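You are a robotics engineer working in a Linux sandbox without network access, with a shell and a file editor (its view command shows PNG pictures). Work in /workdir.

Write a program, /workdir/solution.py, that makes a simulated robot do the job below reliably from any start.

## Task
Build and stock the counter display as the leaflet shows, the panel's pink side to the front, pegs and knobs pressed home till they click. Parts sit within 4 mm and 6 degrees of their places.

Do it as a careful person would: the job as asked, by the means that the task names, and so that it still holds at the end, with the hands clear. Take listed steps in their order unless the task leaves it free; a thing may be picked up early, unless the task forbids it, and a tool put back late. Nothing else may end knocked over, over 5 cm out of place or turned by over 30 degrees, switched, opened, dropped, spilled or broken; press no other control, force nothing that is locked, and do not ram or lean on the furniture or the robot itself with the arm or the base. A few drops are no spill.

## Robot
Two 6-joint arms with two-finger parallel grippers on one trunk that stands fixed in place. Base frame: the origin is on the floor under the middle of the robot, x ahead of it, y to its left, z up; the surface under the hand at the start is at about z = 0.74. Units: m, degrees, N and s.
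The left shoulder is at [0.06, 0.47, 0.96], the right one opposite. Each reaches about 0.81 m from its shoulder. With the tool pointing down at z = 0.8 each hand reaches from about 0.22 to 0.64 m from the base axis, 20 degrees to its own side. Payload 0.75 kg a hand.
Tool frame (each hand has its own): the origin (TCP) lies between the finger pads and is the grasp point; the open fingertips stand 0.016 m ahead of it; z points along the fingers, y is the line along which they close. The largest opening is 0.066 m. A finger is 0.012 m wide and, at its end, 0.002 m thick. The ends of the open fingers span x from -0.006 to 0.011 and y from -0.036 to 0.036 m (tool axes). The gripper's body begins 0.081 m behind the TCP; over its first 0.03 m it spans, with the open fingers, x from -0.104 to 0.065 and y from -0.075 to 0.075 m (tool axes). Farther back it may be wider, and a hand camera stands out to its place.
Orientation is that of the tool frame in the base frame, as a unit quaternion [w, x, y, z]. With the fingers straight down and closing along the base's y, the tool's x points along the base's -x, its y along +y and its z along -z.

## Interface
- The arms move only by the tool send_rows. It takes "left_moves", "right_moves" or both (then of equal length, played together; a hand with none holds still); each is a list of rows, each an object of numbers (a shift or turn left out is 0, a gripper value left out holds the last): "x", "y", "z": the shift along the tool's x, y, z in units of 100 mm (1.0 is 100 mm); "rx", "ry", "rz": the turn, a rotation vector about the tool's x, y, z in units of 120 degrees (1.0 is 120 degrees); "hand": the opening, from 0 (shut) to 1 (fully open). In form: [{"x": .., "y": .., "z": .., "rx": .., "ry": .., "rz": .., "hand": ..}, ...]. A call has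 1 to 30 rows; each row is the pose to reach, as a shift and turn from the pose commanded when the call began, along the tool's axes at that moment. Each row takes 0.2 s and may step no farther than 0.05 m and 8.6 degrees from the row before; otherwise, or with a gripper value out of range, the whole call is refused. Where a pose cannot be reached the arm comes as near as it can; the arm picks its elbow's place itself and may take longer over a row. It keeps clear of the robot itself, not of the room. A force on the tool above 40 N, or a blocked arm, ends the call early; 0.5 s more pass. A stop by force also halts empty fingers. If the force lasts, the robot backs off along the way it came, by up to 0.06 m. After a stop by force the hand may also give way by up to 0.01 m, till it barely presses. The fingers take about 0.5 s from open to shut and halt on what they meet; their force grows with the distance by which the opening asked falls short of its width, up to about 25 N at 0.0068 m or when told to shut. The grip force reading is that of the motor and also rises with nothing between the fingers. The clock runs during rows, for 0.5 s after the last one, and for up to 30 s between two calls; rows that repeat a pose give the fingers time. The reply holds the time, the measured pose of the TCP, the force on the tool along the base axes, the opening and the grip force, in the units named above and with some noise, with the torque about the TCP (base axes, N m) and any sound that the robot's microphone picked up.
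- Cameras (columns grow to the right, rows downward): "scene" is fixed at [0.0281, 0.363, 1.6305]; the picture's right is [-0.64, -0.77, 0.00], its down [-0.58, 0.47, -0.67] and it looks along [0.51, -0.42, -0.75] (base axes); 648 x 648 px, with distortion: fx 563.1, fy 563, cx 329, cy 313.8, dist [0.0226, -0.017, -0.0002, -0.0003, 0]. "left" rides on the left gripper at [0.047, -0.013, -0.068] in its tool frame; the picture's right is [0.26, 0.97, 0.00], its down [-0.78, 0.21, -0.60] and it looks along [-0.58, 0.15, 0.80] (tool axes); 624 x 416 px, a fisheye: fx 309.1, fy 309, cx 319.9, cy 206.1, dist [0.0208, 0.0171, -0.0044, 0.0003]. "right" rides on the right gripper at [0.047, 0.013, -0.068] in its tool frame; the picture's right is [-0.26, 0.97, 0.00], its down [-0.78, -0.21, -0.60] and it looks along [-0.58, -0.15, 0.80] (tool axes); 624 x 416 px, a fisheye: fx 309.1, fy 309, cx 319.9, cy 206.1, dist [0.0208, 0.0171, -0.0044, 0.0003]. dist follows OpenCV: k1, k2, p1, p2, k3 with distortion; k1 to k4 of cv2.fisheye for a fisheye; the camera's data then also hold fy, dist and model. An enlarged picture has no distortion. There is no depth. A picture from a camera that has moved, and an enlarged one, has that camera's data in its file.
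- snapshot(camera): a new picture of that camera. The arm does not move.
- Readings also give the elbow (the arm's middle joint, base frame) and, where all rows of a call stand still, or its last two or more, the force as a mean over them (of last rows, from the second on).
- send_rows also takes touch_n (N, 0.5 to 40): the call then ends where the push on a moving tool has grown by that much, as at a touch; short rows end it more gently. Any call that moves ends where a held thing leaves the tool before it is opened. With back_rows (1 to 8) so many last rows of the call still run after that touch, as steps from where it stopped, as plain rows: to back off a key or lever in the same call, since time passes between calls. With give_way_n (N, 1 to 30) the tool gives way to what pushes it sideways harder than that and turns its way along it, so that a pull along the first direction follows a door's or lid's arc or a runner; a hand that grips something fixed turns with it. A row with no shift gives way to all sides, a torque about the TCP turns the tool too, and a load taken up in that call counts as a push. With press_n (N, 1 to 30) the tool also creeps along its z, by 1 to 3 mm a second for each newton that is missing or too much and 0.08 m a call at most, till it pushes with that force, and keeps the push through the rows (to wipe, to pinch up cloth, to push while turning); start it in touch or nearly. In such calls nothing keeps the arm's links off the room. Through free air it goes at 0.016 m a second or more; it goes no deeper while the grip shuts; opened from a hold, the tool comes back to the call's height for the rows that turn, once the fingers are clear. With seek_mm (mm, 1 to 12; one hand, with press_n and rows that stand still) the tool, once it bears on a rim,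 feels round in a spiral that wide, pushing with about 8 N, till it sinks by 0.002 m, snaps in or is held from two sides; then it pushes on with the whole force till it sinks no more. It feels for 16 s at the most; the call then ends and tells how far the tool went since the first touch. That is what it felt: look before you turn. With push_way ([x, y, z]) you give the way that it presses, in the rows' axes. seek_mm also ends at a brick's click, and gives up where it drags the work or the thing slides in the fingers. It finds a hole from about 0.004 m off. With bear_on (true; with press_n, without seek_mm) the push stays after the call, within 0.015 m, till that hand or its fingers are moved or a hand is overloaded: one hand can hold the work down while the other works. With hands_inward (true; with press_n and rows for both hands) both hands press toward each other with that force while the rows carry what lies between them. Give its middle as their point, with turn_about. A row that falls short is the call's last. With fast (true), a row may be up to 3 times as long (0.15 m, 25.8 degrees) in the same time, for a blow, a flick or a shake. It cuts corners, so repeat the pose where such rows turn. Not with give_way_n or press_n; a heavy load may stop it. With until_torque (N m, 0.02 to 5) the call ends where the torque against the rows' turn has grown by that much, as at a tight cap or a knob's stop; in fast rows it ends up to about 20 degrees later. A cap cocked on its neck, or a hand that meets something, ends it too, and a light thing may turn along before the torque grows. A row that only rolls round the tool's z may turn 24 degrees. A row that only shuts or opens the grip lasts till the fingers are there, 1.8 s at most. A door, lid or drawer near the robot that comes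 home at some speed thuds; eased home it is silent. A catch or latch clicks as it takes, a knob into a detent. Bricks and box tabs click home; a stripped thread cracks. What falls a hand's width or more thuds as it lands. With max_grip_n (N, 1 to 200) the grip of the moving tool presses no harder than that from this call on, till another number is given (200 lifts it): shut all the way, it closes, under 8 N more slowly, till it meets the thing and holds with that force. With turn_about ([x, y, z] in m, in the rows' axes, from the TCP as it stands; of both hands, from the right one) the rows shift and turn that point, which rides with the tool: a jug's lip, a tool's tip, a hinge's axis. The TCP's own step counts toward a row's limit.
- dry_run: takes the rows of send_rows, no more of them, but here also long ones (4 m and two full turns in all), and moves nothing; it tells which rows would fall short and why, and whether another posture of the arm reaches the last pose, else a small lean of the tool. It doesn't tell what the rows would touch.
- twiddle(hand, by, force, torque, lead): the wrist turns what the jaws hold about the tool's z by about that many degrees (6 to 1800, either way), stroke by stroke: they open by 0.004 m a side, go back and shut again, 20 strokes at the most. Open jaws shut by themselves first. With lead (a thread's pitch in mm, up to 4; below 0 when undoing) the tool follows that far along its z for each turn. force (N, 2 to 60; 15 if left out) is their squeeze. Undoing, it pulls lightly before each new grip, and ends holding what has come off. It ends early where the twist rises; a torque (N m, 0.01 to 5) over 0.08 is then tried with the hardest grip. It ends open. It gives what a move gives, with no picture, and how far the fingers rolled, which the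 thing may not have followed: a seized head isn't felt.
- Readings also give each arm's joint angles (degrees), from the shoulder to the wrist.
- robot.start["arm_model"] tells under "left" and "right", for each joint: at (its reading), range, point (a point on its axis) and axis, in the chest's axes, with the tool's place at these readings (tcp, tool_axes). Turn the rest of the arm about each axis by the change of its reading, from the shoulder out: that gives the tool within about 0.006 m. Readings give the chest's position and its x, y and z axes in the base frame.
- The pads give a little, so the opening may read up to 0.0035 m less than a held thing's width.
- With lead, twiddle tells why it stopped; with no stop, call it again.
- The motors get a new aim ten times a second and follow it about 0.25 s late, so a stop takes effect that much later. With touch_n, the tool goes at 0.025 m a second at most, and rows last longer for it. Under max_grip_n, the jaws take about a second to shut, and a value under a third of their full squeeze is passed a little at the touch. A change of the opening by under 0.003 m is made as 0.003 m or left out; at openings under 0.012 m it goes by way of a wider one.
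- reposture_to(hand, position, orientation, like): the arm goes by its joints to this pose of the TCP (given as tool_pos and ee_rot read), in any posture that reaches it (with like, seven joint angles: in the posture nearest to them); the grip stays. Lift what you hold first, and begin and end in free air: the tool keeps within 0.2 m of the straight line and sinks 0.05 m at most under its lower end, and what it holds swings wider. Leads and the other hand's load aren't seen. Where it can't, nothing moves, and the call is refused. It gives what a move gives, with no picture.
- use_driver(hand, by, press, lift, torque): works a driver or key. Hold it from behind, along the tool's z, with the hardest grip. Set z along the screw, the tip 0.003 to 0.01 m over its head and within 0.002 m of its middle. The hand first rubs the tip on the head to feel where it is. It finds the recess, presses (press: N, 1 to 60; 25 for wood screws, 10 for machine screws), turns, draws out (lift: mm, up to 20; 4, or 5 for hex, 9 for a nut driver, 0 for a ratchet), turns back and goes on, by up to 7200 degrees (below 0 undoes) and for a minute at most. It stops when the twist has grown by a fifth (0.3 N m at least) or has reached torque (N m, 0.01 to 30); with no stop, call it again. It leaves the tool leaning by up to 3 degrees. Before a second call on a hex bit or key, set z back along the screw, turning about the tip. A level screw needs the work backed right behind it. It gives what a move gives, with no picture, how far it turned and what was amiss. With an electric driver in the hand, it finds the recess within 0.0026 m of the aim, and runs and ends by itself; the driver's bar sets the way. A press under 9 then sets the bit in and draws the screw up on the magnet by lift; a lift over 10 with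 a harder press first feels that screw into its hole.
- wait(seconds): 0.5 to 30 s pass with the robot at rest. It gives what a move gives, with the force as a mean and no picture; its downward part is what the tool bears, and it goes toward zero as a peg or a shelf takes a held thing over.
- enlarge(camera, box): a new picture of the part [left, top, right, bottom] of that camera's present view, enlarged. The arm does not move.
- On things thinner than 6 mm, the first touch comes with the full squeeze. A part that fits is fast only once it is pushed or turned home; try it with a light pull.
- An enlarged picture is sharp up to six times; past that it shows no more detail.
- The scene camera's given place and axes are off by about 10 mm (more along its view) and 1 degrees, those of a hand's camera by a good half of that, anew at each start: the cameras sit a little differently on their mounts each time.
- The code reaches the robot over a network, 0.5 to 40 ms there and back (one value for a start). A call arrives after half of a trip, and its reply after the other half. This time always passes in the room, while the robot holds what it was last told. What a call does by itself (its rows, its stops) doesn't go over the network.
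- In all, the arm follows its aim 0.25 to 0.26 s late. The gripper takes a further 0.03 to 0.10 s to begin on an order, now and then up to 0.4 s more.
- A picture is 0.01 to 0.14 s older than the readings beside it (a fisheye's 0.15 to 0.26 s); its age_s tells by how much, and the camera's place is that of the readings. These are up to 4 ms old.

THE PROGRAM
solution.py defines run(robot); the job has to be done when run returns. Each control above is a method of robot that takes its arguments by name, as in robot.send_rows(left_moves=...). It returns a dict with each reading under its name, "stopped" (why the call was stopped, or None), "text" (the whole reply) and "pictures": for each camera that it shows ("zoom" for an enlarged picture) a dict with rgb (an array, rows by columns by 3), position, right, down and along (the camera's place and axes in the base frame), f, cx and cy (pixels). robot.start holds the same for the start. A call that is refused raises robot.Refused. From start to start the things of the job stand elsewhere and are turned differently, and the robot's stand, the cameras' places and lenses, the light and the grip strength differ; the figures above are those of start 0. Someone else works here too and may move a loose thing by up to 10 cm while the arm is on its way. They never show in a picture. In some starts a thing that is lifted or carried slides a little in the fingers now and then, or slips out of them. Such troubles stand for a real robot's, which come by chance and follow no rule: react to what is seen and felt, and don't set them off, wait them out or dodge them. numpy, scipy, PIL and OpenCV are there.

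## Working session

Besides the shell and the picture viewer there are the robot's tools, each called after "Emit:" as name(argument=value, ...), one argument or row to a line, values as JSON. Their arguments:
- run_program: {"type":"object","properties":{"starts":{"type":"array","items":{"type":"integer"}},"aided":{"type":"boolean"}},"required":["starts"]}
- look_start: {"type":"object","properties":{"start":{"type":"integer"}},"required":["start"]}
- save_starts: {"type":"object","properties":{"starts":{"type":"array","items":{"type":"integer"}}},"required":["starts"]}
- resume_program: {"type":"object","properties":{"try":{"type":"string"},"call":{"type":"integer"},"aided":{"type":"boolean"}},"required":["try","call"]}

Start 0 reads:
t: 0.0
left_tool_pos: [0.3425, 0.0911, 1.0113]
left_ee_rot: [-0.003, 0.001, 1.0, 0.006]
left_wrist_force: [0.6, 0.7, -0.8]
left_torque: [-0.02, 0.0, 0.03]
left_grip_width: 0.0659
left_grasp_force: 0.0
left_joint angles: [53.3, 23.7, 0.0, 66.2, 0.0, 90.8, 53.2]
left_elbow: [0.1651, 0.3289, 1.2112]
right_tool_pos: [0.4066, -0.3291, 1.0489]
right_ee_rot: [-0.005, -0.001, 1.0, -0.001]
right_wrist_force: [-1.1, -0.1, 0.4]
right_torque: [0.05, 0.01, -0.01]
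right_grip_width: 0.0659
right_grasp_force: 0.2
right_joint angles: [22.0, 3.3, 0.0, 88.2, 0.2, 89.2, 21.9]
right_elbow: [0.131, -0.4409, 1.2559]
chest position: [0.0001, -0.0001, 0.9599]
chest axes: [[1.0, 0.0, 0.0], [0.0, 1.0, 0.0], [0.0, 0.0, 1.0]]
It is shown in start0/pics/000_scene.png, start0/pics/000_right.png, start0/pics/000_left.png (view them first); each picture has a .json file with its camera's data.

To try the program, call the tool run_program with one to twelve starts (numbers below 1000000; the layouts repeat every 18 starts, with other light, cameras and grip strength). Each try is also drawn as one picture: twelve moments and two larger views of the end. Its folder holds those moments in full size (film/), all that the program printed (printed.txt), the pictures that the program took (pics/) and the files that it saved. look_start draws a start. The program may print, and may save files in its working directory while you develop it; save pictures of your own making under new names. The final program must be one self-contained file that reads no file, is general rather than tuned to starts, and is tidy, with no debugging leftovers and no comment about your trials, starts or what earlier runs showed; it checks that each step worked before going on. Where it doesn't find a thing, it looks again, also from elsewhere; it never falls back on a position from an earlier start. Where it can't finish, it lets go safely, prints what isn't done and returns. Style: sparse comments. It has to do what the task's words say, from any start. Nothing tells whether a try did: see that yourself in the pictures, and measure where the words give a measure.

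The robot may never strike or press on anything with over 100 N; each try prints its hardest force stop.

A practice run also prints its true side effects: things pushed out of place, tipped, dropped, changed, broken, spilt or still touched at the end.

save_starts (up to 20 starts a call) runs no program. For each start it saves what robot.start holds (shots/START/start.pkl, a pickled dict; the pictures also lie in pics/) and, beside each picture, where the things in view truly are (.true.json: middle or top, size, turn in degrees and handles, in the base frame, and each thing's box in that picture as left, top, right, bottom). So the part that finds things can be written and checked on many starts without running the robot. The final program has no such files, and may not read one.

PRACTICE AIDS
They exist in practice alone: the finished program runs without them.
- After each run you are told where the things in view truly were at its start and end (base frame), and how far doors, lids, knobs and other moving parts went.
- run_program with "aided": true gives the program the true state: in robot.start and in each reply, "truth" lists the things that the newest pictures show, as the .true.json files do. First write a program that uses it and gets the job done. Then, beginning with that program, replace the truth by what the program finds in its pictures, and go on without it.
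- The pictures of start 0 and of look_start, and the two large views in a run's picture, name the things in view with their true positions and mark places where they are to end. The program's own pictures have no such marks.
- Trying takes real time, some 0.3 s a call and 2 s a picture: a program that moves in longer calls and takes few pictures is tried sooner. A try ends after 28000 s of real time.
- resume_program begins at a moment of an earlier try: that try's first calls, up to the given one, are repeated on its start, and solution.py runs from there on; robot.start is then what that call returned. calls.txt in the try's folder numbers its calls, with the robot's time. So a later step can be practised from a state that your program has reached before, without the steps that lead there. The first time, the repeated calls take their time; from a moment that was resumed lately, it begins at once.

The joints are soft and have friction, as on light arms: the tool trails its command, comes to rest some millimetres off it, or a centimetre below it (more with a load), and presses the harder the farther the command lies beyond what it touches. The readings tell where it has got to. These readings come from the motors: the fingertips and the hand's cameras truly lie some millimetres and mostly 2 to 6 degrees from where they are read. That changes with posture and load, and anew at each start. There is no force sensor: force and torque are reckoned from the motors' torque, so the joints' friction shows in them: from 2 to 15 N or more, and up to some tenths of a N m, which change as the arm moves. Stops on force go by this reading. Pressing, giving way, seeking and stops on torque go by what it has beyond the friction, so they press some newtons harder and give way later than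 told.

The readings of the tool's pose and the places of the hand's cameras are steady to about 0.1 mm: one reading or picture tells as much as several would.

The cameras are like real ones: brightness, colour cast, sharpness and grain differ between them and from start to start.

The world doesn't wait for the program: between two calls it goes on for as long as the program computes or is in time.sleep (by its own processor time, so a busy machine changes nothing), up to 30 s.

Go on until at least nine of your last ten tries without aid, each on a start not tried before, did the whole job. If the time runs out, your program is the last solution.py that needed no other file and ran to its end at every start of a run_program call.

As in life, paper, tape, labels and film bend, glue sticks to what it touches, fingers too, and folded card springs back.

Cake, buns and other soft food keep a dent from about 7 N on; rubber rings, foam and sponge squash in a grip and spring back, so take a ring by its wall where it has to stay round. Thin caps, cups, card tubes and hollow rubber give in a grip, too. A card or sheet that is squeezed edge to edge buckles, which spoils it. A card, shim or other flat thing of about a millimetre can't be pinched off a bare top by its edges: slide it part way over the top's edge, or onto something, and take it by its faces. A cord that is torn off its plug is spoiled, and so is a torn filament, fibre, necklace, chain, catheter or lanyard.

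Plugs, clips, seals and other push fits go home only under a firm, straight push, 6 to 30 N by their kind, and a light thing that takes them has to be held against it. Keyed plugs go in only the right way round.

```bash
cd /workdir; ls -laR . | head -50; cat start0/pics/*.json; nproc; free -g; python3 -V; pip list 2>/dev/null
```

```text
.:
total 16
drwxr-xr-x  4 agent agent 4096 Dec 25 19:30 .
drwxr-xr-x 22 root  root  4096 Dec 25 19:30 ..
drwxr-xr-x  2 agent agent 4096 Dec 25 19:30 pics
drwxr-xr-x  3 agent agent 4096 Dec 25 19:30 start0

./pics:
total 8
drwxr-xr-x 2 agent agent 4096 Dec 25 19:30 .
drwxr-xr-x 4 agent agent 4096 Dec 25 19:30 ..

./start0:
total 12
drwxr-xr-x 3 agent agent 4096 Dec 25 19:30 .
drwxr-xr-x 4 agent agent 4096 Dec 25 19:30 ..
drwxr-xr-x 2 agent agent 4096 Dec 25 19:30 pics

./start0/pics:
total 1296
drwxr-xr-x 2 agent agent   4096 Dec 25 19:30 .
drwxr-xr-x 3 agent agent   4096 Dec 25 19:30 ..
-rw-r--r-- 1 agent agent    271 Jan  1  1970 000_left.json
-rw-r--r-- 1 agent agent 383276 Jan  1  1970 000_left.png
-rw-r--r-- 1 agent agent    275 Jan  1  1970 000_right.json
-rw-r--r-- 1 agent agent 346068 Jan  1  1970 000_right.png
-rw-r--r-- 1 agent agent    277 Jan  1  1970 000_scene.json
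-rw-r--r-- 1 agent agent 573215 Jan  1  1970 000_scene.png
{"position": [0.2946, 0.0778, 1.08], "right": [-0.2551, 0.9669, 0.0146], "down": [0.7811, 0.197, 0.5924], "along": [0.5698, 0.1625, -0.8055], "f": 309.1, "cx": 319.9, "cy": 206.1, "fy": 309.0, "dist": [0.0208, 0.0171, -0.0044, 0.0003], "model": "fisheye", "age_s": 0.241}{"position": [0.36, -0.3156, 1.1175], "right": [0.2539, 0.9673, -0.0036], "down": [0.7839, -0.2036, 0.5865], "along": [0.5666, -0.1517, -0.8099], "f": 309.1, "cx": 319.9, "cy": 206.1, "fy": 309.0, "dist": [0.0208, 0.0171, -0.0044, 0.0003], "model": "fisheye", "age_s": 0.216}{"position": [0.0281, 0.363, 1.6305], "right": [-0.6361, -0.7716, 0.0], "down": [-0.5753, 0.4743, -0.6664], "along": [0.5142, -0.4239, -0.7456], "f": 563.1, "cx": 329.0, "cy": 313.8, "fy": 563.0, "dist": [0.0226, -0.017, -0.0002, -0.0003, 0], "model": "radial", "age_s": 0.035}2
               total        used        free      shared  buff/cache   available
Mem:               3           0           3           0           0           3
Swap:              0           0           0
Python 3.13.15
```

View /workdir/start0/pics/000_scene.png

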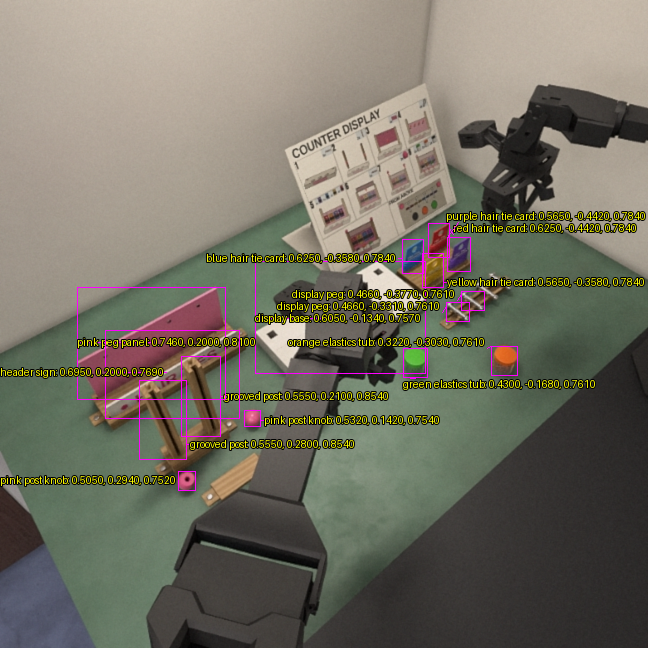

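View /workdir/start0/pics/000_right.png

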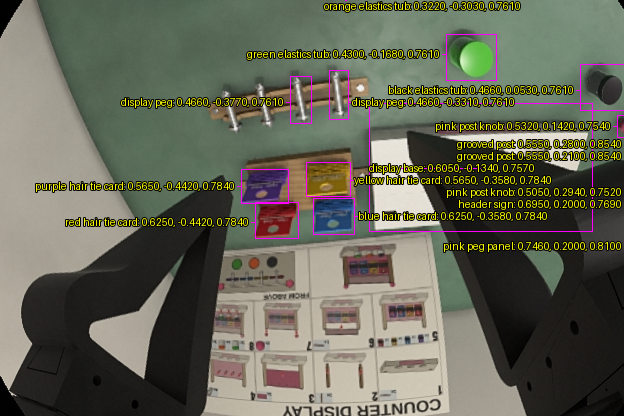

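View /workdir/start0/pics/000_left.png

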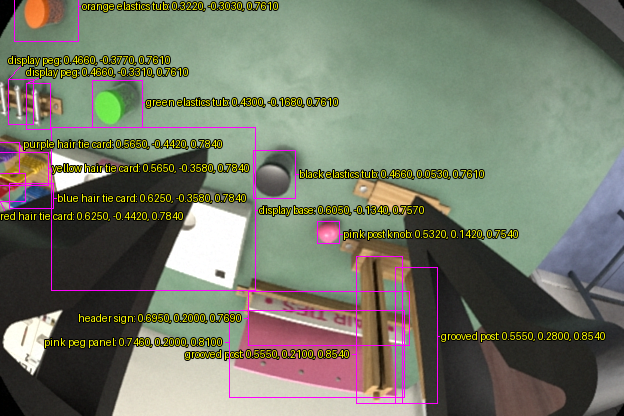

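Emit:
save_starts(
  starts=[0,1,2,3,4,5,6,7,8,9,10,11,12,13,14,15,16,17],
)

```text
shots/0: start.pkl, pics/000_scene.true.json, pics/000_right.true.json, pics/000_left.true.json
shots/1: start.pkl, pics/000_scene.true.json, pics/000_right.true.json, pics/000_left.true.json
shots/2: start.pkl, pics/000_scene.true.json, pics/000_right.true.json, pics/000_left.true.json
shots/3: start.pkl, pics/000_scene.true.json, pics/000_right.true.json, pics/000_left.true.json
shots/4: start.pkl, pics/000_scene.true.json, pics/000_right.true.json, pics/000_left.true.json
shots/5: start.pkl, pics/000_scene.true.json, pics/000_right.true.json, pics/000_left.true.json
shots/6: start.pkl, pics/000_scene.true.json, pics/000_right.true.json, pics/000_left.true.json
shots/7: start.pkl, pics/000_scene.true.json, pics/000_right.true.json, pics/000_left.true.json
shots/8: start.pkl, pics/000_scene.true.json, pics/000_right.true.json, pics/000_left.true.json
shots/9: start.pkl, pics/000_scene.true.json, pics/000_right.true.json, pics/000_left.true.json
shots/10: start.pkl, pics/000_scene.true.json, pics/000_right.true.json, pics/000_left.true.json
shots/11: start.pkl, pics/000_scene.true.json, pics/000_right.true.json, pics/000_left.true.json
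shots/12: start.pkl, pics/000_scene.true.json, pics/000_right.true.json, pics/000_left.true.json
shots/13: start.pkl, pics/000_scene.true.json, pics/000_right.true.json, pics/000_left.true.json
shots/14: start.pkl, pics/000_scene.true.json, pics/000_right.true.json, pics/000_left.true.json
shots/15: start.pkl, pics/000_scene.true.json, pics/000_right.true.json, pics/000_left.true.json
shots/16: start.pkl, pics/000_scene.true.json, pics/000_right.true.json, pics/000_left.true.json
shots/17: start.pkl, pics/000_scene.true.json, pics/000_right.true.json, pics/000_left.true.json
```

Emit:
look_start(
  start=1,
)

```text
t: 0.0
left_tool_pos: [0.3424, 0.09, 1.0281]
left_ee_rot: [-0.004, 0.0, 1.0, 0.005]
left_wrist_force: [0.3, -0.3, 0.4]
left_torque: [0.04, 0.01, 0.0]
left_grip_width: 0.066
left_grasp_force: 0.1
left_joint angles: [53.4, 24.1, 0.0, 62.4, 0.0, 94.3, 53.3]
left_elbow: [0.1648, 0.3278, 1.2089]
right_tool_pos: [0.3522, -0.2259, 1.0742]
right_ee_rot: [-0.004, 0.0, 1.0, -0.005]
right_wrist_force: [0.3, -0.2, -0.2]
right_torque: [0.03, -0.04, -0.01]
right_grip_width: 0.066
right_grasp_force: 0.1
right_joint angles: [39.9, 4.7, 0.0, 81.6, 0.0, 94.5, 39.8]
right_elbow: [0.1241, -0.416, 1.254]
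chest position: [-0.0001, 0.0001, 0.9601]
chest axes: [[1.0, 0.0004, 0.0], [-0.0004, 1.0, 0.0], [0.0, 0.0, 1.0]]
pictures: runs/002_start1/pics/000_scene.png, runs/002_start1/pics/000_right.png, runs/002_start1/pics/000_left.png
```

```bash
cd /workdir; ls shots/0 shots/0/pics; cat shots/0/pics/000_scene.true.json; echo; python3 -c "
import pickle
d=pickle.load(open('shots/0/start.pkl','rb'))
for k,v in d.items():
    if k=='pictures':
        for c,p in v.items(): print(c,{a:(b if a!='rgb' else b.shape) for a,b in p.items()})
    else: print(k,':',v)
"; python3 -c "
import numpy, scipy, cv2, PIL; print(numpy.__version__, scipy.__version__, cv2.__version__, PIL.__version__)
import matplotlib"
```

```text
shots/0:
pics
start.pkl

shots/0/pics:
000_left.json
000_left.png
000_left.true.json
000_right.json
000_right.png
000_right.true.json
000_scene.json
000_scene.png
000_scene.true.json
{"time_s": 0.0, "things": [{"name": "display base", "centre": [0.605, -0.134, 0.757], "size": [0.33, 0.15, 0.034], "yaw": -91.0, "tilt": 0, "foot_top_z": [0.74, 0.774], "box": [255, 261, 425, 373]}, {"name": "grooved post", "centre": [0.555, 0.28, 0.854], "size": [0.024, 0.022, 0.221], "yaw": -180.0, "tilt": 0, "foot_top_z": [0.744, 0.965], "box": [139, 380, 186, 459]}, {"name": "grooved post", "centre": [0.555, 0.21, 0.854], "size": [0.024, 0.022, 0.221], "yaw": -180.0, "tilt": 0, "foot_top_z": [0.744, 0.965], "box": [181, 356, 220, 436]}, {"name": "pink peg panel", "centre": [0.746, 0.2, 0.81], "size": [0.273, 0.132, 0.005], "yaw": -90.0, "tilt": 92, "foot_top_z": [0.744, 0.876], "box": [77, 287, 225, 399]}, {"name": "header sign", "centre": [0.695, 0.2, 0.769], "size": [0.273, 0.005, 0.05], "yaw": -90.0, "tilt": 0, "foot_top_z": [0.744, 0.794], "box": [105, 330, 239, 418]}, {"name": "red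 hair tie card", "centre": [0.625, -0.442, 0.784], "size": [0.056, 0.01, 0.082], "yaw": -90.0, "tilt": 0, "foot_top_z": [0.743, 0.825], "box": [428, 223, 449, 257]}, {"name": "yellow hair tie card", "centre": [0.565, -0.358, 0.784], "size": [0.056, 0.01, 0.082], "yaw": -90.0, "tilt": 0, "foot_top_z": [0.743, 0.825], "box": [422, 253, 443, 287]}, {"name": "blue hair tie card", "centre": [0.625, -0.358, 0.784], "size": [0.056, 0.01, 0.082], "yaw": -90.0, "tilt": 0, "foot_top_z": [0.743, 0.825], "box": [402, 239, 423, 273]}, {"name": "purple hair tie card", "centre": [0.565, -0.442, 0.784], "size": [0.056, 0.01, 0.082], "yaw": -90.0, "tilt": 0, "foot_top_z": [0.743, 0.825], "box": [447, 237, 470, 271]}, {"name": "black elastics tub", "centre": [0.466, 0.053, 0.761], "size": [0.042, 0.042, 0.042], "yaw": 86.0, "tilt": 0, "foot_top_z": [0.74, 0.782]}, {"name": "orange elastics tub", "centre": [0.322, -0.303, 0.761], "size": [0.042, 0.042, 0.042], "yaw": 94.0, "tilt": 0, "foot_top_z": [0.74, 0.782], "box": [491, 346, 517, 375]}, {"name": "green elastics tub", "centre": [0.43, -0.168, 0.761], "size": [0.042, 0.042, 0.042], "yaw": 79.0, "tilt": 0, "foot_top_z": [0.74, 0.782], "box": [403, 348, 427, 377]}, {"name": "pink post knob", "centre": [0.505, 0.294, 0.752], "size": [0.028, 0.028, 0.025], "yaw": -87.0, "tilt": 158, "foot_top_z": [0.734, 0.771], "box": [178, 471, 195, 490]}, {"name": "pink post knob", "centre": [0.532, 0.142, 0.754], "size": [0.028, 0.028, 0.025], "yaw": 82.0, "tilt": 96, "foot_top_z": [0.736, 0.771], "box": [244, 410, 260, 426]}, {"name": "display peg", "centre": [0.466, -0.331, 0.761], "size": [0.019, 0.019, 0.06], "yaw": -90.0, "tilt": 90, "foot_top_z": [0.751, 0.771], "box": [446, 302, 469, 321]}, {"name": "display peg", "centre": [0.466, -0.377, 0.761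], "size": [0.019, 0.019, 0.06], "yaw": -90.0, "tilt": 90, "foot_top_z": [0.751, 0.771], "box": [461, 291, 484, 310]}]}
stopped : None
text : t: 0.0
left_tool_pos: [0.3425, 0.0911, 1.0113]
left_ee_rot: [-0.003, 0.001, 1.0, 0.006]
left_wrist_force: [0.6, 0.7, -0.8]
left_torque: [-0.02, 0.0, 0.03]
left_grip_width: 0.0659
left_grasp_force: 0.0
left_joint angles: [53.3, 23.7, 0.0, 66.2, 0.0, 90.8, 53.2]
left_elbow: [0.1651, 0.3289, 1.2112]
right_tool_pos: [0.4066, -0.3291, 1.0489]
right_ee_rot: [-0.005, -0.001, 1.0, -0.001]
right_wrist_force: [-1.1, -0.1, 0.4]
right_torque: [0.05, 0.01, -0.01]
right_grip_width: 0.0659
right_grasp_force: 0.2
right_joint angles: [22.0, 3.3, 0.0, 88.2, 0.2, 89.2, 21.9]
right_elbow: [0.131, -0.4409, 1.2559]
chest position: [0.0001, -0.0001, 0.9599]
chest axes: [[1.0, 0.0, 0.0], [0.0, 1.0, 0.0], [0.0, 0.0, 1.0]]
t : 0.0
left_tool_pos : [0.3425, 0.0911, 1.0113]
left_ee_rot : [-0.003, 0.001, 1.0, 0.006]
left_wrist_force : [0.6, 0.7, -0.8]
left_torque : [-0.02, 0.0, 0.03]
left_grip_width : 0.0659
left_grasp_force : 0.0
left_joint angles : [53.3, 23.7, 0.0, 66.2, 0.0, 90.8, 53.2]
left_elbow : [0.1651, 0.3289, 1.2112]
right_tool_pos : [0.4066, -0.3291, 1.0489]
right_ee_rot : [-0.005, -0.001, 1.0, -0.001]
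right_wrist_force : [-1.1, -0.1, 0.4]
right_torque : [0.05, 0.01, -0.01]
right_grip_width : 0.0659
right_grasp_force : 0.2
right_joint angles : [22.0, 3.3, 0.0, 88.2, 0.2, 89.2, 21.9]
right_elbow : [0.131, -0.4409, 1.2559]
chest position : [0.0001, -0.0001, 0.9599]
chest axes : [[1.0, 0.0, 0.0], [0.0, 1.0, 0.0], [0.0, 0.0, 1.0]]
scene {'position': array([0.0281, 0.363 , 1.6305]), 'right': array([-0.6361, -0.7716,  0.    ]), 'down': array([-0.5753,  0.4743, -0.6664]), 'along': array([ 0.5142, -0.4239, -0.7456]), 'f': 563.1, 'cx': 329.0, 'cy': 313.8, 'fy': 563.0, 'dist': array([ 0.0226, -0.017 , -0.0002, -0.0003,  0.    ]), 'model': 'radial', 'age_s': 0.035, 'rgb': (648, 648, 3)}
right {'position': array([ 0.36  , -0.3156,  1.1175]), 'right': array([ 0.2539,  0.9673, -0.0036]), 'down': array([ 0.7839, -0.2036,  0.5865]), 'along': array([ 0.5666, -0.1517, -0.8099]), 'f': 309.1, 'cx': 319.9, 'cy': 206.1, 'fy': 309.0, 'dist': array([ 0.0208,  0.0171, -0.0044,  0.0003]), 'model': 'fisheye', 'age_s': 0.216, 'rgb': (416, 624, 3)}
left {'position': array([0.2946, 0.0778, 1.08  ]), 'right': array([-0.2551,  0.9669,  0.0146]), 'down': array([0.7811, 0.197 , 0.5924]), 'along': array([ 0.5698,  0.1625, -0.8055]), 'f': 309.1, 'cx': 319.9, 'cy': 206.1, 'fy': 309.0, 'dist': array([ 0.0208,  0.0171, -0.0044,  0.0003]), 'model': 'fisheye', 'age_s': 0.241, 'rgb': (416, 624, 3)}
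arm_model : {'left': {'at': [53.33, 23.73, 0.0, 66.21, -0.04, 90.85, 53.23], 'range': [[-175.0, 175.0], [-104.0, 70.0], [0.0, 0.0], [2.0, 178.0], [-175.0, 175.0], [-105.0, 126.0], [-175.0, 175.0]], 'point': [[0.06, 0.47, -0.048], [0.06, 0.47, 0.0], [0.06, 0.47, 0.0], [0.1647, 0.3294, 0.2507], [0.2841, 0.169, 0.2509], [0.3438, 0.0888, 0.251], [0.343, 0.09, 0.1462]], 'axis': [[0.0, 0.0, -1.0], [0.8021, 0.5972, 0.0], [0.0, 0.0, 0.0], [0.8021, 0.5972, 0.0], [-0.5972, 0.8021, -0.001], [0.8021, 0.5972, 0.0006], [0.0077, -0.0114, 0.9999]], 'slides': [False, False, False, False, False, False, False], 'tcp': [0.3423, 0.0911, 0.0512], 'tool_axes': [[-1.0, 0.001, 0.0069], [0.0011, 0.9999, 0.0114], [-0.0069, 0.0114, -0.9999]]}, 'right': {'at': [22.04, 3.27, 0.0, 88.16, 0.17, 89.22, 21.88], 'range': [[-175.0, 175.0], [-104.0, 70.0], [0.0, 0.0], [2.0, 178.0], [-175.0, 175.0], [-105.0, 126.0], [-175.0, 175.0]], 'point': [[0.06, -0.47, -0.0481], [0.06, -0.47, 0.0], [0.06, -0.47, 0.0], [0.131, -0.4413, 0.2961], [0.3163, -0.3662, 0.2911], [0.409, -0.3287, 0.2886], [0.4077, -0.3289, 0.1839]], 'axis': [[0.0, 0.0, 1.0], [-0.3753, 0.9269, 0.0], [0.0, 0.0, 0.0], [-0.3753, 0.9269, 0.0], [0.9266, 0.3752, -0.0251], [-0.3752, 0.9269, 0.0029], [-0.0118, -0.0016, -0.9999]], 'slides': [False, False, False, False, False, False, False], 'tcp': [0.4067, -0.329, 0.0889], 'tool_axes': [[-0.9999, -0.0019, 0.011], [-0.0019, 1.0, -0.0016], [-0.011, -0.0016, -0.9999]]}}
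2.3.5 1.16.1 4.12.0 12.3.0Traceback (most recent call last):
  File "<string>", line 3, in <module>
    import matplotlib
ModuleNotFoundError: No module named 'matplotlib'
```

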